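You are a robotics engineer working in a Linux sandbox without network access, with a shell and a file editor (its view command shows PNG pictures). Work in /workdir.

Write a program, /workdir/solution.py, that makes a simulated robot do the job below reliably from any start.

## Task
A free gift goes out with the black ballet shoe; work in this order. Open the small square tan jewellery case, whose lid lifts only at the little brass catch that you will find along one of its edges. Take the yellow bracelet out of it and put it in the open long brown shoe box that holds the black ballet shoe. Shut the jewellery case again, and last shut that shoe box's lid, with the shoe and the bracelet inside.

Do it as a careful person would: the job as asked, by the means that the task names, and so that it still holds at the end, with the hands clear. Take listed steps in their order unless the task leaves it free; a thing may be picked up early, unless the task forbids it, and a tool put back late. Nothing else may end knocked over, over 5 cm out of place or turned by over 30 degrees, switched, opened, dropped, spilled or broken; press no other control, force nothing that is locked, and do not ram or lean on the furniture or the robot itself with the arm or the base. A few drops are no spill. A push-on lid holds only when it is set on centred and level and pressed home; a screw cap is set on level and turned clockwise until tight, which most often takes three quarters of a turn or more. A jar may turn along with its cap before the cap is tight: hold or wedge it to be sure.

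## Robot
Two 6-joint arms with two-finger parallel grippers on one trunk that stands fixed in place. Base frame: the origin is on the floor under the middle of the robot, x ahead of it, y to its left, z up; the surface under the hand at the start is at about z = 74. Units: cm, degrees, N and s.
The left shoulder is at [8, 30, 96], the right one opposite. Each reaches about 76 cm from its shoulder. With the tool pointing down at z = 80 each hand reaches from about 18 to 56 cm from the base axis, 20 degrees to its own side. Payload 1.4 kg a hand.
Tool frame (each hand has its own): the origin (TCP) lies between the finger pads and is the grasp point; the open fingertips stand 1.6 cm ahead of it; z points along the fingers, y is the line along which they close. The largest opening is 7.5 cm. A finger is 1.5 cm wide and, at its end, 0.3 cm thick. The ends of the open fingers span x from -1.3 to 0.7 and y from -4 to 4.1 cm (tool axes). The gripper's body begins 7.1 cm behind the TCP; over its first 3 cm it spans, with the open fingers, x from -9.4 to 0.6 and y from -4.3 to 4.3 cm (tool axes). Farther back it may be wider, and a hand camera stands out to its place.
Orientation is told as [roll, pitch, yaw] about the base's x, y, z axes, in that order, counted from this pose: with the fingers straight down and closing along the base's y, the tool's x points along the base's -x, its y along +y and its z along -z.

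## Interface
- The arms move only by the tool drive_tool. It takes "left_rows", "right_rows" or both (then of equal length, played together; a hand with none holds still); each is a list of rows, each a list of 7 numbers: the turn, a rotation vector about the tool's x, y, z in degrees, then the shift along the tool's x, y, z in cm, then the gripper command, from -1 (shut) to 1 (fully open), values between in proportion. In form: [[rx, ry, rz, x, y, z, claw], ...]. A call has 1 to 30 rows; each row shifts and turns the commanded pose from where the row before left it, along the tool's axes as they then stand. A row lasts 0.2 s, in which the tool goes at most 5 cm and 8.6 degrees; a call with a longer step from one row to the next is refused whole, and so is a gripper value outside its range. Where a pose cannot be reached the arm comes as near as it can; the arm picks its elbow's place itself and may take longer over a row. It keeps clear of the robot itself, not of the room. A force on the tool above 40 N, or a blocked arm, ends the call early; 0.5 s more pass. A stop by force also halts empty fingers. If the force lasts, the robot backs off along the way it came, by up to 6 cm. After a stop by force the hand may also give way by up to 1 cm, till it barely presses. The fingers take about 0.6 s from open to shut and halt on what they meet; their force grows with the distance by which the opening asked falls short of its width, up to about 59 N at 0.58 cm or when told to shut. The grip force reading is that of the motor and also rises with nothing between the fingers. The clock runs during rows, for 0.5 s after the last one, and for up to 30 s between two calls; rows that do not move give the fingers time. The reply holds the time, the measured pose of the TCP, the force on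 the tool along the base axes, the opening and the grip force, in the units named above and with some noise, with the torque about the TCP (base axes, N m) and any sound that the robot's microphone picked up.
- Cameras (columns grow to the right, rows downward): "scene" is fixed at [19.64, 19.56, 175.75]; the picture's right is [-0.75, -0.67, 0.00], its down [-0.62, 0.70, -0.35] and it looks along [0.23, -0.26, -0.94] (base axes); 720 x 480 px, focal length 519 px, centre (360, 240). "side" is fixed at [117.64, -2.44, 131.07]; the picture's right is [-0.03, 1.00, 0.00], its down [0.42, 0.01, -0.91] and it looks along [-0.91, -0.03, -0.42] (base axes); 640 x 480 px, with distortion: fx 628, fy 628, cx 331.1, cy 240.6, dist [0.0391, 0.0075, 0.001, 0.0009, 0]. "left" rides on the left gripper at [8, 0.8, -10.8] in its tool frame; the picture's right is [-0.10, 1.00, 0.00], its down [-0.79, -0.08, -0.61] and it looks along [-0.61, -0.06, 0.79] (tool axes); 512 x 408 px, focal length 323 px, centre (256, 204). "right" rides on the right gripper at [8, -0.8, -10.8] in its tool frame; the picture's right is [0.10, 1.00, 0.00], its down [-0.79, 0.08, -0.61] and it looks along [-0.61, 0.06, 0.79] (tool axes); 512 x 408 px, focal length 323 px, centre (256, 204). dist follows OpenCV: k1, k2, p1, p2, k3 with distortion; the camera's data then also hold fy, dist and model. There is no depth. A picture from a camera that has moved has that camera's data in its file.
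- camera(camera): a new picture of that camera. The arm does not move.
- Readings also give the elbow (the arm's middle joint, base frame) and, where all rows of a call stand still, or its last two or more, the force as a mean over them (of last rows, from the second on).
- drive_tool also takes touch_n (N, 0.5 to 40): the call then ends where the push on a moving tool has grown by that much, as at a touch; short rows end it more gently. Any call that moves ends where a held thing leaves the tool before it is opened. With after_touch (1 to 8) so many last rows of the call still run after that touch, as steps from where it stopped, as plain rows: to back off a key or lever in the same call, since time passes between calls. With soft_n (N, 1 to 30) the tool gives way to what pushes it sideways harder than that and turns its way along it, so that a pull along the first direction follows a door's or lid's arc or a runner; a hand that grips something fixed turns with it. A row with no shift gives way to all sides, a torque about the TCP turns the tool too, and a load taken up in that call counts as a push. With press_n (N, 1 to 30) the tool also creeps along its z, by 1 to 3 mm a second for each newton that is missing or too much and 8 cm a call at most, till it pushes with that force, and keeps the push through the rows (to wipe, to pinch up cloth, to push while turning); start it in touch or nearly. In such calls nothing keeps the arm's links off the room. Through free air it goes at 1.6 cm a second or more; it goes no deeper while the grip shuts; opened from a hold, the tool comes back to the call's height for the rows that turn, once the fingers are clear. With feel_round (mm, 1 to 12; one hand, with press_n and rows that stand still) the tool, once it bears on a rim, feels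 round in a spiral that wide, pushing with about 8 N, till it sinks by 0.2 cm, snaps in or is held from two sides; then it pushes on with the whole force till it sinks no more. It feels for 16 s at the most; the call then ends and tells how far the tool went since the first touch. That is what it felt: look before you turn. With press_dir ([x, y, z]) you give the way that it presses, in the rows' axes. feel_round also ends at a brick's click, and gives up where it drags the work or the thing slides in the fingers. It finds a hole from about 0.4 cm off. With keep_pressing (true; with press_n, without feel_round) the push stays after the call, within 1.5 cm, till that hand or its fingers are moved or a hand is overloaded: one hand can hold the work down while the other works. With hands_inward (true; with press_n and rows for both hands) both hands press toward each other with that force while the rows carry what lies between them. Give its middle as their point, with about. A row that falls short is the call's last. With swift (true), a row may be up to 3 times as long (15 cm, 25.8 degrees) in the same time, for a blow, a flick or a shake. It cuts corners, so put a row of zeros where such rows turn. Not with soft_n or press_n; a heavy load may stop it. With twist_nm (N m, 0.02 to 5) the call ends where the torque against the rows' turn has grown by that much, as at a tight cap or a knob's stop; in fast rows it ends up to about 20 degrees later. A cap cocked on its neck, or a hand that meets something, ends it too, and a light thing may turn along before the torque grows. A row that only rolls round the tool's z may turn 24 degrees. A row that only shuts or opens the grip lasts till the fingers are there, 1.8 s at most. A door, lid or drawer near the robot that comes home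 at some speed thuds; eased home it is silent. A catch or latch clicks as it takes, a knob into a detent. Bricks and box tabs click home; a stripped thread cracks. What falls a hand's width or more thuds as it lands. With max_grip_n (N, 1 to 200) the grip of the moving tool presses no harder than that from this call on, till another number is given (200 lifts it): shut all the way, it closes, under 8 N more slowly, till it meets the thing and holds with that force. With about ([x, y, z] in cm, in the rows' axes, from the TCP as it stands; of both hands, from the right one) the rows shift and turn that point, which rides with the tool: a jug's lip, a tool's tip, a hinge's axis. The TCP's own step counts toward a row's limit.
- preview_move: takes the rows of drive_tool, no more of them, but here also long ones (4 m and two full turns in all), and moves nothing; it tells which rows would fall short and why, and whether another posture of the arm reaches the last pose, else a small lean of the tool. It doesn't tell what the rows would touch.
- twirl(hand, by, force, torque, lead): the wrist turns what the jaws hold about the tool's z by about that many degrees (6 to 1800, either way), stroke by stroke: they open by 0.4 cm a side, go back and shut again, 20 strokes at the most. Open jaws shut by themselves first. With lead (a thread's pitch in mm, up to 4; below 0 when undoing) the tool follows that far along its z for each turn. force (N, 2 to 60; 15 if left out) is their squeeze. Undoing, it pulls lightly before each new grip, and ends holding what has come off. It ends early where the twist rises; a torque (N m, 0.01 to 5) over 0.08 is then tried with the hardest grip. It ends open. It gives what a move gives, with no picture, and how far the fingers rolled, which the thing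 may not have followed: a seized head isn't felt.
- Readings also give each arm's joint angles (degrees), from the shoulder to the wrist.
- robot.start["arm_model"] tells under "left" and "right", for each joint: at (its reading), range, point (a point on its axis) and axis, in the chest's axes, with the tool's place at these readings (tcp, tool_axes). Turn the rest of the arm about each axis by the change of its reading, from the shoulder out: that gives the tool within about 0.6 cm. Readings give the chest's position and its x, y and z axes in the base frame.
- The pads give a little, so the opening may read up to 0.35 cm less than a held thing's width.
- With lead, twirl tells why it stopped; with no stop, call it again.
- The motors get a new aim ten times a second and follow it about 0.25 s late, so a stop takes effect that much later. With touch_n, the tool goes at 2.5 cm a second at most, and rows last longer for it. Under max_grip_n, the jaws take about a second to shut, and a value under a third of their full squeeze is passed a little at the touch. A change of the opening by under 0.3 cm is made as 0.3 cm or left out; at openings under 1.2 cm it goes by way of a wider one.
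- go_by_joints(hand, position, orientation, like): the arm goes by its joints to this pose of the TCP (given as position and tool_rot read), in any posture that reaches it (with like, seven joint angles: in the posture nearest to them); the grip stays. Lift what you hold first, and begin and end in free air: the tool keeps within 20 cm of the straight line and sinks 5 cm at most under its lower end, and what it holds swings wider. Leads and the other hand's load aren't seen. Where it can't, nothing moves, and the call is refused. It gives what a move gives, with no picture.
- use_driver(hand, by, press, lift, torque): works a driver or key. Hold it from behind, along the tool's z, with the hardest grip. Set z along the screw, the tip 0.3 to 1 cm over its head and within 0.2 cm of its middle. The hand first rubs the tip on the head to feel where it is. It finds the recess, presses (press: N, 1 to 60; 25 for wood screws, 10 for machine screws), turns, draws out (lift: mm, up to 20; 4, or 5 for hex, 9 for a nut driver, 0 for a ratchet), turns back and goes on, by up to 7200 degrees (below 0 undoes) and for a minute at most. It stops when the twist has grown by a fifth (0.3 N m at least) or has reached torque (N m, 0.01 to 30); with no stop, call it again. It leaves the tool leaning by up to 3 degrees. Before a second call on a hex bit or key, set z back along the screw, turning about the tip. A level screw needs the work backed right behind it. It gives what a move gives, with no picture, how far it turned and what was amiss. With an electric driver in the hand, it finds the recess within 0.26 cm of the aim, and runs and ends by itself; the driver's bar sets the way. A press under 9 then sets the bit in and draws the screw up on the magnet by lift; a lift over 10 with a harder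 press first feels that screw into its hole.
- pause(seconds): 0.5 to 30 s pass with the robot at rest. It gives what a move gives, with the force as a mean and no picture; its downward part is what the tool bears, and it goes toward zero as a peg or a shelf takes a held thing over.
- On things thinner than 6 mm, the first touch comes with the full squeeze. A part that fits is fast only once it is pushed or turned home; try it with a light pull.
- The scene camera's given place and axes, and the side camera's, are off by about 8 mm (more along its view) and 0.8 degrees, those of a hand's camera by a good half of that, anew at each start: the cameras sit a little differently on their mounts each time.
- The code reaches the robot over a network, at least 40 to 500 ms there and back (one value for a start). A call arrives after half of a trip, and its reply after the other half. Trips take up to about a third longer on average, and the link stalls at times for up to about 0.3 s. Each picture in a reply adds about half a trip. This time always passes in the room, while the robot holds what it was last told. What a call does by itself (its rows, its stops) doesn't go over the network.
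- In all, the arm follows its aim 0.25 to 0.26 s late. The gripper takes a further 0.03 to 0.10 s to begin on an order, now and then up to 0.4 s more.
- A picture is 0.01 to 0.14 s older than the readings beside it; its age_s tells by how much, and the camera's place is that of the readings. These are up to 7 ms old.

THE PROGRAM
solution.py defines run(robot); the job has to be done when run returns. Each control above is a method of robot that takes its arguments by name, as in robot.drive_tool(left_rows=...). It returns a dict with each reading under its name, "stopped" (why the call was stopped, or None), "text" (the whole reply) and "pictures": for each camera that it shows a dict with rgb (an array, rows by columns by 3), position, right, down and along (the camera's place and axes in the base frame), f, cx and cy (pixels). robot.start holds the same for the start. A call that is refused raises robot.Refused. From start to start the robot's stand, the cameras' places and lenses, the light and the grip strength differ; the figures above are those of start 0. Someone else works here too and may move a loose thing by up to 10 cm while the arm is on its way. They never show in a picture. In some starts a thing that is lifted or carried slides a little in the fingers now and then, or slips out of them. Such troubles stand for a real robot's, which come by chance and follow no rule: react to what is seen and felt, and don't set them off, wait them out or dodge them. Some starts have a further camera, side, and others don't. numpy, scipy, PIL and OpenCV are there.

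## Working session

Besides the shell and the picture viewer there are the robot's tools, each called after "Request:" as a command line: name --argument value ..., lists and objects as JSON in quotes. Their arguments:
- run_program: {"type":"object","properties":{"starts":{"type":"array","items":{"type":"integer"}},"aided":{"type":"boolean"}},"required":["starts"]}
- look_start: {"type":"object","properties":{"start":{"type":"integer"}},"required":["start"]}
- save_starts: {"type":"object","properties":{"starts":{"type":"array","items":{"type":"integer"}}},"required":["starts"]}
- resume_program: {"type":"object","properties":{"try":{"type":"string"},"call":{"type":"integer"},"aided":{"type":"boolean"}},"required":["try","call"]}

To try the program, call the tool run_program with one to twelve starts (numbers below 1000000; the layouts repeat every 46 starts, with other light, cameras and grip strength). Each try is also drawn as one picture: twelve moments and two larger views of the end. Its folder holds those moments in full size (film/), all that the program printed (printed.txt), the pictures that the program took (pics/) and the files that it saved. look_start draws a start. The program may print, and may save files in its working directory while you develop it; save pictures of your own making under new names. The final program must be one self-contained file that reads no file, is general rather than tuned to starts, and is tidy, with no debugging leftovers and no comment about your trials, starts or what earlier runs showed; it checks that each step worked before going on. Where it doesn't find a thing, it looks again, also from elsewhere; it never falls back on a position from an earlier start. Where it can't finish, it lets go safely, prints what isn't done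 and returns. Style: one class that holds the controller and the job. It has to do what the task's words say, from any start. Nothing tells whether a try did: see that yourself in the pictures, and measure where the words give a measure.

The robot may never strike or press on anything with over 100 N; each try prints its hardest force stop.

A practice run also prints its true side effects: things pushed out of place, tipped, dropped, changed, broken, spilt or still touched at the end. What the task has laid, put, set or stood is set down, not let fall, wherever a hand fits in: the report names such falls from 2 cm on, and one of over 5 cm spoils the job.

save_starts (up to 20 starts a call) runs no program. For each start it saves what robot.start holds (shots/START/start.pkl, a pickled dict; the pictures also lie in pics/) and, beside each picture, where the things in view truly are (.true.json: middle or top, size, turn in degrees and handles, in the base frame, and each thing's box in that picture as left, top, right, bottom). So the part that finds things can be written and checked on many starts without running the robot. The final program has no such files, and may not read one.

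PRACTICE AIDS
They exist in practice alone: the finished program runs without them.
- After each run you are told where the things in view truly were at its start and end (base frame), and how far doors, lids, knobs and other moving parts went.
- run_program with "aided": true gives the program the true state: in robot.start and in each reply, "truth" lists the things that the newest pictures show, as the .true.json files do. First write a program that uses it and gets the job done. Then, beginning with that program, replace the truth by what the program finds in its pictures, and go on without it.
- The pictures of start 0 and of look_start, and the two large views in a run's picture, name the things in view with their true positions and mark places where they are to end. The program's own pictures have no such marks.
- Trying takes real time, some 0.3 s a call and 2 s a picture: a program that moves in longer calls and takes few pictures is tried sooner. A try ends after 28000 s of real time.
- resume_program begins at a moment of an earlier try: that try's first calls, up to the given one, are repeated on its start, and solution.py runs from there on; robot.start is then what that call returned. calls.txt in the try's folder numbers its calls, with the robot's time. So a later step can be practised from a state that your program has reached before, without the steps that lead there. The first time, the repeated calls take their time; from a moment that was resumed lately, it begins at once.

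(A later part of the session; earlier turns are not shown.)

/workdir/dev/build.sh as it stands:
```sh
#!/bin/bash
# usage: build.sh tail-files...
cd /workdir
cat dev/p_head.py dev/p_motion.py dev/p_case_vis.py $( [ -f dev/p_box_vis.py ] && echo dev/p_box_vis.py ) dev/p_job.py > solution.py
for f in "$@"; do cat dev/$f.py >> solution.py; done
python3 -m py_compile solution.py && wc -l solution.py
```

```bash
cd /workdir; cat dev/p_job.py dev/p_dev.py dev/e3.py; cat dev/pl.sh dev/vv.py dev/dbg.py; head -40 dev/t6.py
```

```text
    # ---------------------------------------------------------------- opening the case

    def look_at_case(self, yaw=None):
        yaw = self.case[3] + 90 if yaw is None else yaw
        return self.look_at("right", self.case[:3] + Z * CASE_RIM, yaw, 30)

    def find_case(self):
        """Finds the shut case and the edge with its catch."""
        for yaw in (90, 0, 45, -60):
            rough = self.search_shut_case(self.view("scene"), np.array([50.0, -10.0, TABLE_Z]), 35)
            if rough is None:
                continue
            self.case = rough.x[:5]
            view = self.look_at_case(yaw)
            fit = self.search_shut_case(view, self.case[:3], 14)
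            if fit is None:
                continue
            catch = self.catch_side(self.tilted(view, [*fit.x[5:], 0]), fit.x[:5])
            self.case = self.adopt("right", fit)
            if catch is not None:
                self.case[3] = catch
                return
        raise RuntimeError("the jewellery case or its catch wasn't found")

    def check_case(self):
        """Looks at the case from the front and returns its lid's angle."""
        view = self.look_at_case()
        if not self.track_case(view, (0, 25, 50, 75, 95)):
            self.find_case()
        return self.case[4]

    def lift_by_catch(self):
        """Pinches the catch by its ends and swings the lid part way open."""
        def pinch(lean, offset=(0, 0, 0)):
            axes = turn(Z * self.case[3]) @ turn(Y * -lean) @ attitude(90, -40)
            return placed(self.case, CATCH + offset) - axes @ [-0.55, 0, 0.75], axes

        def swing(pose, angle):
            hinge, spin = placed(self.case, CASE_HINGE), turn(turn(Z * self.case[3]) @ X * -angle)
            return hinge + spin @ (pose[0] - hinge), spin @ pose[1]

        lean = self.choose("right", range(0, 31, 5), lambda lean: [swing(pinch(lean), 42)], "open the case")
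        self.travel("right", *pinch(lean, [0, -3, 8]), opening=5.0)
        for offset in ([0, -1.5, 3.5], [0, -1.2, 0.3]):
            if self.arrive("right", *pinch(lean, offset), within=0.25) or not self.track_case(self.view("right"), [0]):
                self.shift("right", turn(Z * self.case[3]) @ [0, -2, 6])
                return
        self.arrive("right", *pinch(lean))
        if abs(self.grip("right", 15) - CATCH_WIDTH) < 0.4:
            self.move("right", [swing(self.pose("right"), angle) for angle in np.arange(2.5, 41, 2.5)])
        self.spread("right", 5.0)
        self.shift("right", turn(Z * self.case[3]) @ [0, -5, 4])

    def push_case_open(self):
        """Pushes the raised lid upright with the slanted edge of the shut fingers."""
        def touch(lean, angle, offset=(0, 0, 0)):
            axes = turn(Z * self.case[3]) @ turn(Y * -lean) @ attitude(90, -50)
            edge = swung([0, -CASE_HALF, CASE_RIM], CASE_HINGE, angle)
            return placed(self.case, edge + offset) - axes @ [-1.5, 0, 0], axes

        lid = self.case[4]
        lean = self.choose("right", range(0, 41, 5), lambda lean: [touch(lean, 98)], "open the case")
        self.grip("right", 200)
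        self.travel("right", *touch(lean, lid, [0, -5, 3]))
        self.move("right", [touch(lean, lid, [0, -2, -0.7])])
        self.move("right", [touch(lean, angle) for angle in np.arange(lid, 99, 3.0)], step=0.7)
        self.move("right", [touch(lean, 97, [0, -5, 3])])

    def open_case(self):
        self.find_case()
        for _ in range(7):
            if self.case[4] > 85:
                return
            if self.case[4] < 25:
                self.lift_by_catch()
            else:
                self.push_case_open()
            self.check_case()
        raise RuntimeError("the jewellery case didn't open")

    # ---------------------------------------------------------------- the bracelet

    def pick_bracelet(self):
        """Takes the bracelet by its wall, in a front corner of the case."""
        ring = self.search_ring(self.view("right"), self.case[:3] + Z * (CASE_FLOOR + RING_HEIGHT / 2), 3)
        yaw = self.case[3] - 45
        outward = turn(Z * yaw) @ -Y

        def grasp(height, out, lean):
            axes = attitude(yaw, -lean)
            tip = ring + outward * (RING_RADIUS + out) + Z * (height - RING_HEIGHT / 2)
            return tip - axes @ FINGERTIP, axes

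        lean = 20
        self.travel("right", *grasp(15, 2, lean), opening=5.0)
        for height in (7, 3.5):
            self.arrive("right", *grasp(height, 0.3, lean), within=0.2)
            view = self.view("right")
            ring, _, share = self.fit_ring(view, ring, np.eye(3), [1, 1, 0.3, 0.1, 0.1])
            print("ring", ring, share)
        self.arrive("right", *grasp(3.2, 0.2, lean), opening=2.2)
        self.arrive("right", *grasp(1.5, 0.1, lean))
        self.view("right")
        self.arrive("right", *grasp(0.2, -0.1, lean))
        self.view("right")
        width = self.grip("right", 30)
        place, axes = self.pose("right")
        self.held = axes.T @ (ring - place), axes.T
        self.view("right")
        self.shift("right", Z * 4, step=1.0)
        self.view("right")
        self.shift("right", Z * 12 + outward * 2)

    def hand_over(self):
        """Passes the bracelet to the left hand, which takes it by its faces on the far side."""
        place, axes = self.pose("right")
        middle, ring_axes, share = self.fit_ring(self.view("right"), place + axes @ self.held[0], axes @ self.held[1],
                                                 [0.5, 0.5, 0.5, 15, 15])
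        print("held", self.held[0], axes.T @ (middle - place), axes.T @ ring_axes[:, 2], share)
        held, normal = axes.T @ (middle - place), axes.T @ ring_axes[:, 2]
        meeting = placed(self.box, swung([3, -BOX_HALF_WIDTH, BOX_RIM], BOX_HINGE, self.box[4]) + [0, 5, 6.5])

        def offer(angles):
            axes = attitude(*angles)
            return meeting - axes @ held, axes

        def take(pose, back, middle=meeting):
            across = -pose[1] @ normal
            ahead = unit(np.cross(across, np.cross(-pose[1][:, 1], across)))
            axes = np.c_[np.cross(across, ahead), across, ahead]
            return middle - ahead * (RING_RADIUS + back) - axes @ [-0.3, 0, 0.4], axes

        angles = (5, -45, 30)
        self.travel("left", *take(offer(angles), 12), opening=5.0)
        self.travel("right", *offer(angles))
        self.settle("right", *offer(angles), 0.3)
        self.view("right")
        place, axes = pose = self.pose("right")
        middle = place + axes @ held
        for back in (7, 3):
            self.arrive("left", *take(pose, back, middle), within=0.2)
            view = self.view("left")
            print("left sees", middle, self.fit_ring(view, middle, axes @ self.held[1], [0.7, 0.7, 0.7, 4, 4]))
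        self.arrive("left", *take(pose, 0, middle))
        self.view("left"); self.view("right")
        self.grip("left", 30)
        self.view("left"); self.view("right")
        self.spread("right", 2.6)
        self.shift("right", -axes[:, 2] * 4)
        self.view("left"); self.view("right")
        self.shift("right", -Y * 10)
        self.look_at_case()

    # ---------------------------------------------------------------- the shoe box

    def box_yaw(self):
        """Heading of the box's long axis, away from the robot."""
        return (self.box[3] + 90) % 180 - 90

    def find_box(self):
        self.box = self.search_box(self.view("scene"), np.array([50.0, 10.0, TABLE_Z]), 35).x[:5]
        self.shift("left", Z * 9)
        view = self.look_at("left", placed(self.box, [0, 1, 8]), self.box_yaw(), 40)
        fit = max((self.fit_box(view, np.r_[self.box[:2], TABLE_Z, self.box[3:]], [1.5, 1.5, 0.7, 2, 0.3, 3, 3])
                   for _ in range(3)), key=lambda fit: fit.support)
        self.gap = self.widest_gap(self.tilted(view, [*fit.x[5:], 0]), fit.x)
        print("gap", self.gap)
        self.box = self.adopt("left", fit)

    def set_down(self):
        """Stands the bracelet on the box's floor beside the shoe."""
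        tilt = turn(turn(Z * self.box[3]) @ X * 10 * np.sign(self.gap[1]))

        def pose(lean, height):
            axes = tilt @ attitude(self.box_yaw(), -lean)
            middle = placed(self.box, self.gap + Z * (RING_RADIUS + RING_WALL / 2)) + tilt @ Z * height
            return middle - axes @ [-0.3, 0, 0.4 + RING_RADIUS], axes

        lean = self.choose("left", range(10, 41, 5), lambda lean: [pose(lean, 0), pose(lean, 13)], "lower the bracelet")
        print("lean", lean)
        self.travel("left", placed(self.box, [4, 0, 31]), attitude(self.box_yaw(), -40))
        self.view("left")
        self.travel("left", *pose(lean, 13))
        self.arrive("left", *pose(lean, 11.5), within=0.2)
        self.view("left")
        self.arrive("left", *pose(lean, 5), within=0.2)
        self.view("left")
        self.move("left", [pose(lean, 0)], step=0.6)
        self.view("left")
        self.settle("left", *pose(lean, 0), 0.3)
        self.view("left")
        self.spread("left", 1.9)
        self.view("left")
        self.move("left", [pose(lean, 3)], step=0.8)
        self.move("left", [pose(lean, 13)])
        self.look_at("left", placed(self.box, [0, 1, 8]), self.box_yaw(), 38)

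    # ---------------------------------------------------------------- shutting the lids

    def push_shut(self, hand, state, hinge, edge):
        """Brings the shut fingers behind an open lid, whose outer edge this is, and eases it home."""
        tilt = turn(turn(Z * state[3]) @ X * 15)
        top, contact = swung(edge, hinge, state[4]), edge + Y * 2
        behind = top + [0, 3.5, -2.2]

        def pose(lean, point):
            axes = tilt @ attitude((state[3] + 90) % 180 - 90, -lean)
            return placed(state, point) - axes @ FINGERTIP, axes

        approach = [top + [0, -2, 4], top + [0, 4, 3.5], behind]
        lean = self.choose(hand, range(10, 51, 5), lambda lean: [pose(lean, point) for point in approach + [contact]],
                           "shut a lid")
        print("lean", lean)
        self.grip(hand, 200)
        self.travel(hand, *pose(lean, approach[0]))
        self.move(hand, [pose(lean, point) for point in approach[1:]], step=1.5)
        self.view("side")
        for angles in np.array_split(np.arange(state[4], 0, -3), 5):
            self.move(hand, [pose(lean, swung(contact, hinge, angle)) for angle in angles], step=0.7)
            self.view("side")
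        self.move(hand, [pose(lean, contact - Z * 0.5)], step=0.3)
        self.view("side")
        self.move(hand, [], wait=8, press_n=10, press_dir=list(self.pose(hand)[1].T @ -Z))
        print("tip", local(state, self.pose(hand)[0] + self.pose(hand)[1] @ FINGERTIP), contact)
        self.view("side")
        self.move(hand, [pose(lean, contact + Z * 10)])
        self.view("side")

    def shut_case(self):
        self.check_case()
        self.push_shut("right", self.case, CASE_HINGE, np.array([0, -CASE_HALF, CASE_RIM + CASE_LID]))
        self.check_case()

    def shut_box(self):
        self.push_shut("left", self.box, BOX_HINGE, BOX_HINGE + [3, -BOX_LID_WIDTH, 0.2])


import pickle
np.set_printoptions(precision=2, suppress=True, linewidth=200)


class Spy:
    def __init__(s, robot):
        s.r, s.start, s.Refused, s.truth, s.n = robot, robot.start, robot.Refused, robot.start.get("truth"), 0

    def __getattr__(s, name):
        def call(**kw):
            out = getattr(s.r, name)(**kw)
            s.n += 1
            s.last = out
            if out.get("truth"):
                s.truth = out["truth"]
            if name != "camera":
                extra = [x for x in out["text"].split("\n") if not x.startswith(("left", "right", "time", "chest"))]
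                if extra:
                    print("    TEXT", extra)
            return out
        return call


class Dev(GiftPacker):
    verbose = True

    def __init__(s, robot):
        super().__init__(Spy(robot))
        s.k = 0
        s.insettle = False

    def settle(s, hand, place, axes, within=0.12):
        s.insettle = True
        n = s.robot.n
        super().settle(hand, place, axes, within)
        s.insettle = False
        if s.verbose:
            print("   settle", s.robot.n - n, s.pose(hand)[0] - place)

    def move(s, hand, path, *a, **kw):
        out = super().move(hand, path, *a, **kw)
        if out or (s.verbose and not s.insettle):
            p, R = s.pose(hand)
            c, Rc = s.aimed(hand)
            print(f"  #{s.robot.n} t{s.state['time']} {hand[0]} p", p, "err", p - c, turn_vector(R @ Rc.T).round(1),
                  "F", s.state[hand + "_ft_force"], "w", s.width(hand), s.state[hand + "_grasp_force"], out or "")
        return out

    def view(s, camera):
        v = super().view(camera)
        s.k += 1
        d = dict(v, rgb=np.asarray(s.robot.last["pictures"][camera]["rgb"]), free=v["free"].astype(np.uint8), camera=camera,
                 truth=s.robot.last.get("truth"), case=None if s.case is None else s.case.copy(),
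                 box=None if s.box is None else s.box.copy(), poses={h: s.pose(h) for h in s.model}, skew=dict(s.skew))
        pickle.dump(d, open(f"v{s.k:02d}_{camera}.pkl", "wb"))
        tr = [(t["name"].replace("jewelry ", "").replace("long shoe ", ""), t["centre"], t.get("now", t.get("tilt")), t.get("yaw"))
              for t in s.robot.last.get("truth") or [] if t["name"].startswith(("jewelry", "brac", "long")) and "centre" in t]
        print(f" VIEW {s.k} #{s.robot.n} {camera}", tr)
        return v

    def thing(s, name):
        return [t for t in s.robot.start["truth"] if t["name"] == name and "top" not in t][0]


def logged(name):
    def method(s, *a, **kw):
        if name in STEPS:
            print("==", name)
        out = getattr(GiftPacker, name)(s, *a, **kw) if not isinstance(GiftPacker.__dict__[name], staticmethod) else getattr(GiftPacker, name)(*a, **kw)
        if name not in STEPS:
            print("  ->", name, out)
        return out
    return method


STEPS = [n for n in ("find_case", "check_case", "lift_by_catch", "push_case_open", "pick_bracelet", "hand_over", "find_box",
                     "set_down", "shut_case", "shut_box", "push_shut", "find_bracelet", "check_box") if hasattr(GiftPacker, n)]
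for n in STEPS + [n for n in ("calibrate", "fit_case", "catch_side", "track_case", "search_ring", "fit_box", "choose_gap") if hasattr(GiftPacker, n)]:
    setattr(Dev, n, logged(n))


def run(robot):
    g = Dev(robot)
    g.calibrate("right"); g.calibrate("left")
    g.find_box()
    g.open_case()
    g.pick_bracelet()
    g.hand_over()
    g.set_down()
    g.shut_case()
    g.shut_box()
#!/bin/bash
# compact log of a run
sed -E "s/np\.(float64|int64)//g; s/array//g; s/ +/ /g; s/Fit\(x=//; s/share=\((0\.[0-9]{2})[0-9]*\)/sh \1/; s/support=//; s/\('box( lid)?', \[[^]]*\], (120\.0, None|0, -96\.0)\),? ?//g; s/[(),']//g" /workdir/runs/$(printf %03d $1)_*/printed.txt | cut -c1-220
# usage: vv.py run out cols scale k...   montage of saved views
import sys,glob,pickle,cv2,numpy as np
from mont import mont
run=glob.glob(f'/workdir/runs/{int(sys.argv[1]):03d}_*')[0]
ks=sys.argv[5:]
fs=[glob.glob(f'{run}/v{int(k):02d}_*.pkl')[0] for k in ks] if ks else sorted(glob.glob(f'{run}/v*.pkl'))
ims=[np.ascontiguousarray(pickle.load(open(f,'rb'))['rgb'][:,:,::-1]) for f in fs]
mont(ims,int(sys.argv[3]),sys.argv[2],float(sys.argv[4]),[f.split('/')[-1][:-4] for f in fs])
def draw_case(g,view,x,k=2):
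    im=cv2.resize(view['rgb'][:,:,::-1].clip(0,255).astype(np.uint8),None,fx=k,fy=k,interpolation=cv2.INTER_CUBIC)
    v=g.tilted(view,[*x[5:7],0]) if len(x)>5 else view
    half=np.array([5.,5,0])
    for P in (chamfered(-half,half+Z*CASE_RIM),swung(chamfered(Z*CASE_RIM-half,half+Z*(CASE_RIM+CASE_LID)),CASE_HINGE,x[4])):
        u=((project(v,placed(x,P))+.5)*k).astype(np.int32);cv2.polylines(im,[cv2.convexHull(u)],True,(0,255,0))
    return im
def draw_pts(view,P,k=1,im=None,col=(0,0,255)):
    if im is None: im=cv2.resize(view['rgb'][:,:,::-1].clip(0,255).astype(np.uint8),None,fx=k,fy=k)
    for u in (project(view,P)+.5)*k:
        if abs(u).max()<5000: cv2.circle(im,tuple(u.astype(int)),1,col,-1)
    return im
def draw_box(g,view,x,k=1):
    im=cv2.resize(view['rgb'][:,:,::-1].clip(0,255).astype(np.uint8),None,fx=k,fy=k,interpolation=cv2.INTER_CUBIC)
    v=g.tilted(view,[*x[5:7],0]) if len(x)>5 else view
    for P,N in g.box_outline(v,x[:5]):
        for u,n in zip(P,N):
            if abs(u).max()<3000: cv2.line(im,tuple(((u+.5)*k).astype(int)),tuple(((u+.5+3*n)*k).astype(int)),(0,255,0))
    return im
def load(run,k):
    import glob
    d=pickle.load(open(glob.glob(f'/workdir/runs/{run:03d}_*/v{k:02d}_*.pkl')[0],'rb'))
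    d['raw']=d['rgb'];d['rgb']=cv2.GaussianBlur(d['rgb'].astype(np.float32),(0,0),0.7);d['free']=d['free'].astype(np.float32)
    return d
def truth(d,name):
    t=[t for t in d['truth'] or [] if t['name']==name and 'centre' in t]
    return t[0] if t else None
def packer(n=1):
    return GiftPacker(Fake(pickle.load(open(f'/workdir/shots/{n}/start.pkl','rb'))))
import pickle,json,time
src=''.join(open(f'dev/{n}.py').read() for n in('p_head','p_motion','p_case_vis','p_box_vis','p_job'));exec(src)
np.set_printoptions(precision=2,suppress=True,linewidth=200)
class Fake:
    def __init__(s,st): s.start=st;s.pics=dict(st['pictures'])
    def camera(s,camera): return {'pictures':s.pics}
if __name__=='__main__':
  errs=[]
  for n in range(46):
    st=pickle.load(open(f'shots/{n}/start.pkl','rb'));g=GiftPacker(Fake(st))
    tr=[t for t in json.load(open(f'shots/{n}/pics/000_scene.true.json'))['things'] if t['name']=='jewelry case'][0]['centre']
    t=time.time();ok=[g.calibrate(h) for h in('right','left')]
    v=g.view('scene');f=g.search_shut_case(v,np.array([50,-10,74.]),45)
    if f is None: print(n,'none');continue
    y=g.catch_side(v,f[:5]);errs.append(f[:4]-[*tr[:2],74,0])
    if not all(ok) or y is None or abs(y)>5: print(n,ok,errs[-1],y,round(time.time()-t,1))
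  print(np.std(errs,0),np.abs(errs).max(0))
```

```bash
cd /workdir; dev/build.sh p_dev e3
```

```text
984 solution.py
```

Request:
run_program --starts '[0,1,3]' --aided true

```text
start 0: the program ran to its end; ended at 218 s after 163 calls; force stops 0; side effects: box flap was pushed out of place; bracelet was dropped, not set down; bracelet was let fall 9 cm into its place; picture: runs/009_start0/film.png
truly, at the start (base frame, cm): jewelry case lid middle [53.0, -25.1, 78.0], turned to -0.0 degrees (shut 0.0, open 100.0); long shoe box top [46.9, 11.2, 74.3], turned -96.0 degrees; long shoe box lid middle [46.0, 1.4, 90.6], turned to 120.0 degrees (shut 0.0, open 150.0); slide sandal middle [49.9, 25.4, 87.5], turned -91.0 degrees; jewelry case middle [53.0, -25.0, 75.4], turned 0.0 degrees; narrow shoe box lid middle [52.3, 25.6, 84.2], turned to -0.0 degrees (shut 0.0, open 150.0); narrow shoe box middle [52.3, 24.9, 79.1], turned -93.0 degrees; sneaker middle [54.3, 39.9, 92.8], turned -87.0 degrees; long shoe box middle [46.1, 11.3, 79.1], turned -96.0 degrees; ballet shoe middle [46.9, 10.9, 77.4], turned -90.0 degrees; small carton lid middle [55.8, 43.2, 86.8], turned to -0.0 degrees (shut 0.0, open 150.0); small carton middle [55.8, 44.0, 80.3], turned -89.0 degrees; UV shoe sanitizer start key middle [69.4, -52.0, 79.6], slid to -0.0 (shut 0.0, open 0.5); ballet shoe middle [62.0, 52.6, 90.9], turned -88.0 degrees
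truly, at the end (base frame, cm): 
truly, parts that move: jewelry case lid turns from 0 (shut) to 100 (open) degrees: -0 at the start, -0 to 88.3 on the way, 88.3 at the end; long shoe box lid turns from 0 (shut) to 150 (open) degrees: 120 at the start, -0 to 120 on the way, -0 at the end; narrow shoe box lid turns from 0 (shut) to 150 (open) degrees: -0 at the start, -0 to -0 on the way, -0 at the end; small carton lid turns from 0 (shut) to 150 (open) degrees: -0 at the start, -0 to -0 on the way, -0 at the end; UV shoe sanitizer start key slides from 0 (shut) to 5 (open) mm: -0 at the start, -0 to -0 on the way, -0 at the end; worn shoe box lid turns from 0 (shut) to 150 (open) degrees: -0 at the start, -0 to -0 on the way, -0 at the end; UV shoe sanitizer lid turns from 0 (shut) to 105 (open) degrees: -0 at the start, -0 to -0 on the way, -0 at the end; tall shoe box lid turns from 0 (shut) to 150 (open) degrees: -0 at the start, -0 to -0 on the way, -0 at the end
 -24.55,  74.24,  -0.45,   0.15,  -0.4 ,   0.42]), share=np.float64(0.9907407407407407), support=np.int64(106))
  -> fit_case Fit(x=array([ 53.14, -24.59,  74.19,  -0.48,   0.62,  -0.58,   0.47]), share=np.float64(0.9907407407407407), support=np.int64(106))
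  -> fit_case Fit(x=array([ 53.23, -24.41,  73.9 ,  -0.32,   8.23,  -0.26,   0.19]), share=np.float64(0.8636363636363636), support=np.int64(80))
  -> fit_case Fit(x=array([ 53.38, -25.41,  75.79,  -0.2 ,  75.  ,  -2.02,  -0.54]), share=np.float64(0.41578947368421054), support=np.int64(-32))
  -> fit_case Fit(x=array([ 53.4 , -25.42,  75.79,  -0.2 ,  95.32,  -2.04,  -0.6 ]), share=np.float64(0.39303482587064675), support=np.int64(-43))
  -> track_case True
== shut_box
== push_shut
lean 15
    TEXT ['stops so far: 1']
  #144 t192.0 l p [ 33.76  12.02 103.02] err [ 0.09  0.26 -0.64] [0.5 1.1 0.1] F [0.3, 0.3, -0.5] w 0.0 45.5 
    TEXT ['stops so far: 1']
  #145 t194.3 l p [ 43.2    0.13 100.52] err [ 0.26  0.58 -0.13] [ 0.8  0.3 -0. ] F [-10.7, 7.0, -5.0] w 0.0 45.3 
    TEXT ['stops so far: 1']
  #146 t196.8 l p [42.42 -5.83 93.52] err [-0.15  0.11 -0.93] [ 0.8  1.5 -0. ] F [8.1, -8.7, 1.4] w 0.0 45.1 
 VIEW 49 #147 side []
    TEXT ['stops so far: 1']
  #148 t200.8 l p [43.57  2.95 96.07] err [ 0.41  0.04 -0.64] [0.8 0.7 0.2] F [4.9, -3.6, 1.4] w 0.0 45.4 
 VIEW 50 #149 side []
    TEXT ['stops so far: 1']
  #150 t203.7 l p [43.59  8.16 95.78] err [ 0.08  0.09 -0.63] [1.  1.3 0.2] F [8.6, -4.0, 2.2] w 0.0 45.5 
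 VIEW 51 #151 side []
    TEXT ['stops so far: 1']
  #152 t206.3 l p [43.75 12.27 93.65] err [-0.03  0.16 -0.53] [0.9 1.4 0.2] F [5.3, -2.9, 1.5] w 0.0 45.3 
 VIEW 52 #153 side []
    TEXT ['stops so far: 1']
  #154 t208.9 l p [43.98 15.04 90.31] err [ 0.01  0.15 -0.19] [0.8 0.9 0.2] F [4.2, -1.8, 0.9] w 0.0 45.2 
 VIEW 53 #155 side []
    TEXT ['stops so far: 1']
  #156 t211.6 l p [44.09 16.14 86.35] err [0.05 0.2  0.35] [0.6 0.1 0.1] F [-2.9, -1.5, 1.9] w 0.0 45.1 
 VIEW 54 #157 side []
    TEXT ['stops so far: 1']
  #158 t213.0 l p [44.19 16.15 85.85] err [0.15 0.21 0.37] [0.6 0.1 0.1] F [0.5, -0.9, 1.5] w 0.0 45.2 
 VIEW 55 #159 side []
    TEXT ['stops so far: 1']
  #160 t215.6 l p [44.32 16.09 82.65] err [0. 0. 0.] [0. 0. 0.] F [0.8, -0.6, 3.2] w 0.0 45.8 fell short
tip [ 2.73 -4.84  7.16] [ 3.   -4.65 10.5 ]
 VIEW 56 #161 side []
    TEXT ['stops so far: 1']
  #162 t217.9 l p [43.89 16.05 94.66] err [-0.15  0.11 -1.32] [ 0.5  1.3 -0. ] F [-0.2, 0.3, -3.7] w 0.0 45.4 
 VIEW 57 #163 side []

start 1: the program ran to its end; ended at 169 s after 154 calls; force stops 0; side effects: none; picture: runs/009_start1/film.png
truly, at the start (base frame, cm): jewelry case lid middle [48.0, -20.1, 78.0], turned to -0.0 degrees (shut 0.0, open 100.0); long shoe box top [41.9, 16.2, 74.3], turned -96.0 degrees; long shoe box lid middle [41.0, 6.4, 90.6], turned to 120.0 degrees (shut 0.0, open 150.0); slide sandal middle [44.9, 30.4, 87.5], turned -91.0 degrees; narrow shoe box lid middle [47.3, 30.6, 84.2], turned to -0.0 degrees (shut 0.0, open 150.0); jewelry case middle [48.0, -20.0, 75.4], turned 0.0 degrees; narrow shoe box middle [47.3, 29.9, 79.1], turned -93.0 degrees; long shoe box middle [41.1, 16.3, 79.1], turned -96.0 degrees; ballet shoe middle [41.9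, 15.9, 77.4], turned -90.0 degrees; sneaker middle [49.3, 44.9, 92.8], turned -87.0 degrees; small carton lid middle [50.8, 48.2, 86.8], turned to -0.0 degrees (shut 0.0, open 150.0); small carton middle [50.8, 49.0, 80.3], turned -89.0 degrees; ballet shoe middle [57.0, 57.6, 90.9], turned -88.0 degrees; UV shoe sanitizer middle [83.2, -41.0, 81.7], turned -90.0 degrees; wash dish middle [80.0, -22.0, 76.3], turned -90.0 degrees
truly, at the end (base frame, cm): jewelry case lid middle [48.2, -19.7, 78.0], turned to -0.0 degrees (shut 0.0, open 100.0); bracelet middle [51.1, 15.2, 75.1], turned -16.0 degrees; long shoe box top [42.5, 18.4, 74.3], turned -94.0 degrees; long shoe box lid middle [41.6, 5.9, 88.0], turned to 150.0 degrees (shut 0.0, open 150.0); long shoe box middle [41.6, 18.5, 79.1], turned -94.0 degrees; ballet shoe middle [42.7, 19.5, 77.4], turned -79.0 degrees; slide sandal middle [44.9, 30.5, 87.5], turned -91.0 degrees; narrow shoe box lid middle [47.3, 30.7, 84.2], turned to -0.0 degrees (shut 0.0, open 150.0); jewelry case middle [48.2, -19.6, 75.4], turned 2.0 degrees; narrow shoe box middle [47.3, 30.0, 79.1], turned -93.0 degrees; jewelled sandal middle [74.2, 7.5, 86.7], turned -96.0 degrees; worn shoe box lid middle [73.0, 5.2, 84.2], turned to -0.0 degrees (shut 0.0, open 150.0); worn shoe box middle [73.8, 7.4, 79.1], turned -96.0 degrees; sneaker middle [49.3, 44.9, 92.8], turned -87.0 degrees; wash dish middle [80.0, -22.0, 76.3], turned -90.0 degrees; UV shoe sanitizer middle [83.2, -41.0, 81.7], turned -90.0 degrees
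truly, parts that move: jewelry case lid turns from 0 (shut) to 100 (open) degrees: -0 at the start, -0 to 90.9 on the way, -0 at the end; long shoe box lid turns from 0 (shut) to 150 (open) degrees: 120 at the start, 102.7 to 150 on the way, 150 at the end; narrow shoe box lid turns from 0 (shut) to 150 (open) degrees: -0 at the start, -0 to -0 on the way, -0 at the end; small carton lid turns from 0 (shut) to 150 (open) degrees: -0 at the start, -0 to -0 on the way, -0 at the end; worn shoe box lid turns from 0 (shut) to 150 (open) degrees: -0 at the start, -0 to -0 on the way, -0 at the end; UV shoe sanitizer lid turns from 0 (shut) to 105 (open) degrees: -0 at the start, -0 to -0 on the way, -0 at the end; UV shoe sanitizer start key slides from 0 (shut) to 5 (open) mm: -0 at the start, -0 to -0 on the way, -0 at the end
.1], 0, -96.0), ('case', [48.2, -19.6, 75.4], 0, 2.0)]
  #141 t158.0 l p [44.87 15.24 94.98] err [ 0.12 -0.11  0.77] [-1.1 -0.2 -0.7] F [-3.8, 3.0, -0.8] w 0.0 38.2 
 VIEW 49 #142 side [('case lid', [48.2, -19.7, 78.0], -0.0, None), ('bracelet', [49.9, 11.7, 76.9], 50, -13.0), ('box lid', [41.1, 8.4, 91.3], 102.7, None), ('box', [41.1, 16.3, 79.1], 0, -96.0), ('case', [48.2, -19.6, 75.4], 0, 2.0)]
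  #143 t159.9 l p [44.94 12.83 92.49] err [ 0.41 -0.21  0.87] [-1.3 -0.6 -0.6] F [-0.9, 1.6, 2.0] w 0.0 38.8 
 VIEW 50 #144 side [('case lid', [48.2, -19.7, 78.0], -0.0, None), ('bracelet', [49.9, 11.7, 76.9], 50, -13.0), ('box lid', [41.1, 8.4, 91.3], 102.7, None), ('box', [41.1, 16.3, 79.1], 0, -96.0), ('case', [48.2, -19.6, 75.4], 0, 2.0)]
  #145 t161.5 l p [45.11 10.47 91.97] err [0. 0. 0.] [0. 0. 0.] F [-0.8, -1.4, 8.1] w 0.0 38.8 fell short
 VIEW 51 #146 side [('case lid', [48.2, -19.7, 78.0], -0.0, None), ('bracelet', [49.9, 11.7, 76.9], 50, -13.0), ('box lid', [41.0, 7.1, 90.9], 113.2, None), ('box', [41.1, 16.3, 79.1], 0, -96.0), ('case', [48.2, -19.6, 75.4], 0, 2.0)]
  #147 t164.2 l p [44.79 12.19 85.72] err [ 0.42  0.9  -0.43] [ 2.3 -0.9  0.9] F [-0.3, -0.8, 5.5] w 0.0 38.7 
 VIEW 52 #148 side [('case lid', [48.2, -19.7, 78.0], -0.0, None), ('bracelet', [51.1, 15.1, 75.1], 8, -16.0), ('box lid', [41.6, 5.9, 88.0], 150.0, None), ('box', [41.6, 18.5, 79.1], 0, -94.0), ('case', [48.2, -19.6, 75.4], 0, 2.0)]
  #149 t165.4 l p [44.79 12.23 85.64] err [0.42 0.96 0.35] [ 2.4 -0.9  0.8] F [2.5, -3.4, 10.4] w 0.0 38.4 
 VIEW 53 #150 side [('case lid', [48.2, -19.7, 78.0], -0.0, None), ('bracelet', [51.1, 15.1, 75.1], 8, -16.0), ('box lid', [41.6, 5.9, 88.0], 150.0, None), ('box', [41.6, 18.5, 79.1], 0, -94.0), ('case', [48.2, -19.6, 75.4], 0, 2.0)]
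  #151 t167.7 l p [44.8  12.22 85.61] err [0.43 0.95 0.32] [ 2.5 -1.1  0.5] F [2.4, -3.0, 12.1] w 0.0 38.6 
tip [ 3.36 -3.6  10.34] [ 3.   -4.65 10.5 ]
 VIEW 54 #152 side [('case lid', [48.2, -19.7, 78.0], -0.0, None), ('bracelet', [51.1, 15.1, 75.1], 8, -16.0), ('box lid', [41.6, 5.9, 88.0], 150.0, None), ('box', [41.6, 18.5, 79.1], 0, -94.0), ('case', [48.2, -19.6, 75.4], 0, 2.0)]
  #153 t169.4 l p [43.95 12.51 92.34] err [0. 0. 0.] [0. 0. 0.] F [-3.2, 2.6, -3.4] w 0.0 39.0 fell short
 VIEW 55 #154 side [('case lid', [48.2, -19.7, 78.0], -0.0, None), ('bracelet', [51.1, 15.2, 75.1], 7, -16.0), ('box lid', [41.6, 5.9, 88.0], 150.0, None), ('box', [41.6, 18.5, 79.1], 0, -94.0), ('case', [48.2, -19.6, 75.4], 0, 2.0)]

start 3: the program ran to its end; ended at 231 s after 156 calls; force stops 0; side effects: none; picture: runs/009_start3/film.png
truly, at the start (base frame, cm): jewelry case lid middle [53.0, -20.1, 78.0], turned to -0.0 degrees (shut 0.0, open 100.0); long shoe box top [46.9, 16.2, 74.3], turned -96.0 degrees; long shoe box lid middle [46.0, 6.4, 90.6], turned to 120.0 degrees (shut 0.0, open 150.0); slide sandal middle [49.9, 30.4, 87.5], turned -91.0 degrees; narrow shoe box lid middle [52.3, 30.6, 84.2], turned to -0.0 degrees (shut 0.0, open 150.0); narrow shoe box middle [52.3, 29.9, 79.1], turned -93.0 degrees; long shoe box middle [46.1, 16.3, 79.1], turned -96.0 degrees; ballet shoe middle [46.9, 15.9, 77.4], turned -90.0 degrees; jewelry case middle [53.0, -20.0, 75.4], turned 0.0 degrees; sneaker middle [54.3, 44.9, 92.8], turned -87.0 degrees; small carton lid middle [55.8, 48.2, 86.8], turned to -0.0 degrees (shut 0.0, open 150.0); small carton middle [55.8, 49.0, 80.3], turned -89.0 degrees; jewelled sandal middle [79.2, 7.5, 86.7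], turned -96.0 degrees
truly, at the end (base frame, cm): jewelry case lid middle [52.7, -20.0, 78.0], turned to -0.0 degrees (shut 0.0, open 100.0); bracelet middle [54.9, 11.1, 76.8], turned -58.0 degrees; long shoe box top [47.1, 15.8, 74.3], turned -97.0 degrees; long shoe box lid middle [47.2, 16.5, 84.3], turned to -0.0 degrees (shut 0.0, open 150.0); slide sandal middle [49.9, 30.4, 87.5], turned -91.0 degrees; narrow shoe box lid middle [52.3, 30.6, 84.2], turned to -0.0 degrees (shut 0.0, open 150.0); long shoe box middle [46.2, 15.9, 79.1], turned -97.0 degrees; ballet shoe middle [47.0, 15.6, 77.4], turned -91.0 degrees; jewelry case middle [52.7, -20.0, 75.4], turned 1.0 degrees; narrow shoe box middle [52.3, 29.9, 79.1], turned -93.0 degrees; sneaker middle [54.3, 44.9, 92.8], turned -87.0 degrees; small carton lid middle [55.8, 48.2, 86.8], turned to -0.0 degrees (shut 0.0, open 150.0); small carton middle [55.8, 49.0, 80.3], turned -89.0 degrees; jewelled sandal middle [79.2, 7.5, 86.7], turned -96.0 degrees; UV shoe sanitizer middle [88.2, -41.0, 81.7], turned -90.0 degrees; worn shoe box lid middle [78.0, 5.2, 84.2], turned to -0.0 degrees (shut 0.0, open 150.0)
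truly, parts that move: jewelry case lid turns from 0 (shut) to 100 (open) degrees: -0 at the start, -0 to 91.1 on the way, -0 at the end; long shoe box lid turns from 0 (shut) to 150 (open) degrees: 120 at the start, -0 to 121.1 on the way, -0 at the end; narrow shoe box lid turns from 0 (shut) to 150 (open) degrees: -0 at the start, -0 to -0 on the way, -0 at the end; small carton lid turns from 0 (shut) to 150 (open) degrees: -0 at the start, -0 to -0 on the way, -0 at the end; UV shoe sanitizer lid turns from 0 (shut) to 105 (open) degrees: -0 at the start, -0 to -0 on the way, -0 at the end; worn shoe box lid turns from 0 (shut) to 150 (open) degrees: -0 at the start, -0 to -0 on the way, -0 at the end; UV shoe sanitizer start key slides from 0 (shut) to 5 (open) mm: -0 at the start, -0 to -0 on the way, -0 at the end
1.0), ('box', [46.2, 15.9, 79.1], 0, -97.0)]
  #143 t214.0 l p [43.54 12.26 96.75] err [ 0.   -0.16  0.15] [ 0.   0.  -0.4] F [3.7, -1.8, 2.5] w 0.0 45.9 
 VIEW 49 #144 side [('case lid', [52.7, -20.0, 78.0], -0.0, None), ('bracelet', [54.9, 11.1, 76.8], 48, -58.0), ('box lid', [46.5, 11.3, 91.2], 75.8, None), ('case', [52.7, -20.0, 75.4], 0, 1.0), ('box', [46.2, 15.9, 79.1], 0, -97.0)]
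  #145 t217.0 l p [44.13 16.27 94.62] err [-0.1  -0.18  0.17] [ 0.   0.1 -0.4] F [4.0, -1.8, 1.1] w 0.0 45.6 
 VIEW 50 #146 side [('case lid', [52.7, -20.0, 78.0], -0.0, None), ('bracelet', [54.9, 11.1, 76.8], 48, -58.0), ('box lid', [46.8, 13.7, 90.0], 53.4, None), ('box', [46.2, 15.9, 79.1], 0, -97.0), ('case', [52.7, -20.0, 75.4], 0, 1.0)]
  #147 t220.1 l p [44.78 19.04 91.69] err [ 0.07 -0.23  0.86] [-0.2 -1.1 -0.4] F [0.4, -0.2, 0.7] w 0.0 46.5 
 VIEW 51 #148 side [('case lid', [52.7, -20.0, 78.0], -0.0, None), ('bracelet', [54.9, 11.1, 76.8], 48, -58.0), ('box lid', [47.2, 16.5, 84.3], -0.0, None), ('box', [46.2, 15.9, 79.1], 0, -97.0), ('case', [52.7, -20.0, 75.4], 0, 1.0)]
  #149 t223.1 l p [45.05 20.19 87.28] err [ 0.14 -0.2   0.93] [-0.1 -1.1 -0.4] F [0.5, -0.8, 0.7] w 0.0 46.2 
 VIEW 52 #150 side [('case lid', [52.7, -20.0, 78.0], -0.0, None), ('bracelet', [54.9, 11.1, 76.8], 48, -58.0), ('box lid', [47.2, 16.5, 84.3], -0.0, None), ('box', [46.2, 15.9, 79.1], 0, -97.0), ('case', [52.7, -20.0, 75.4], 0, 1.0)]
  #151 t225.1 l p [45.08 20.12 86.6 ] err [ 0.17 -0.28  0.99] [-0.1 -1.2 -0.4] F [-0.2, -0.2, 1.9] w 0.0 46.3 
 VIEW 53 #152 side [('case lid', [52.7, -20.0, 78.0], -0.0, None), ('bracelet', [54.9, 11.1, 76.8], 48, -58.0), ('box lid', [47.2, 16.5, 84.3], -0.0, None), ('box', [46.2, 15.9, 79.1], 0, -97.0), ('case', [52.7, -20.0, 75.4], 0, 1.0)]
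  #153 t228.0 l p [45.05 20.03 85.97] err [ 0.14 -0.37  0.36] [-1.  -1.2 -0.3] F [2.7, 0.8, 9.3] w 0.0 46.0 
tip [ 2.76 -4.29 10.37] [ 3.   -4.65 10.5 ]
 VIEW 54 #154 side [('case lid', [52.7, -20.0, 78.0], -0.0, None), ('bracelet', [54.9, 11.1, 76.8], 48, -58.0), ('box lid', [47.2, 16.5, 84.2], -0.0, None), ('box', [46.2, 15.9, 79.1], 0, -97.0), ('case', [52.7, -20.0, 75.4], 0, 1.0)]
  #155 t230.4 l p [44.82 20.08 93.68] err [0. 0. 0.] [0. 0. 0.] F [-1.0, 0.5, -2.0] w 0.0 45.7 fell short
 VIEW 55 #156 side [('case lid', [52.7, -20.0, 78.0], -0.0, None), ('bracelet', [54.9, 11.1, 76.8], 48, -58.0), ('box lid', [47.2, 16.5, 84.3], -0.0, None), ('box', [46.2, 15.9, 79.1], 0, -97.0), ('case', [52.7, -20.0, 75.4], 0, 1.0)]
```

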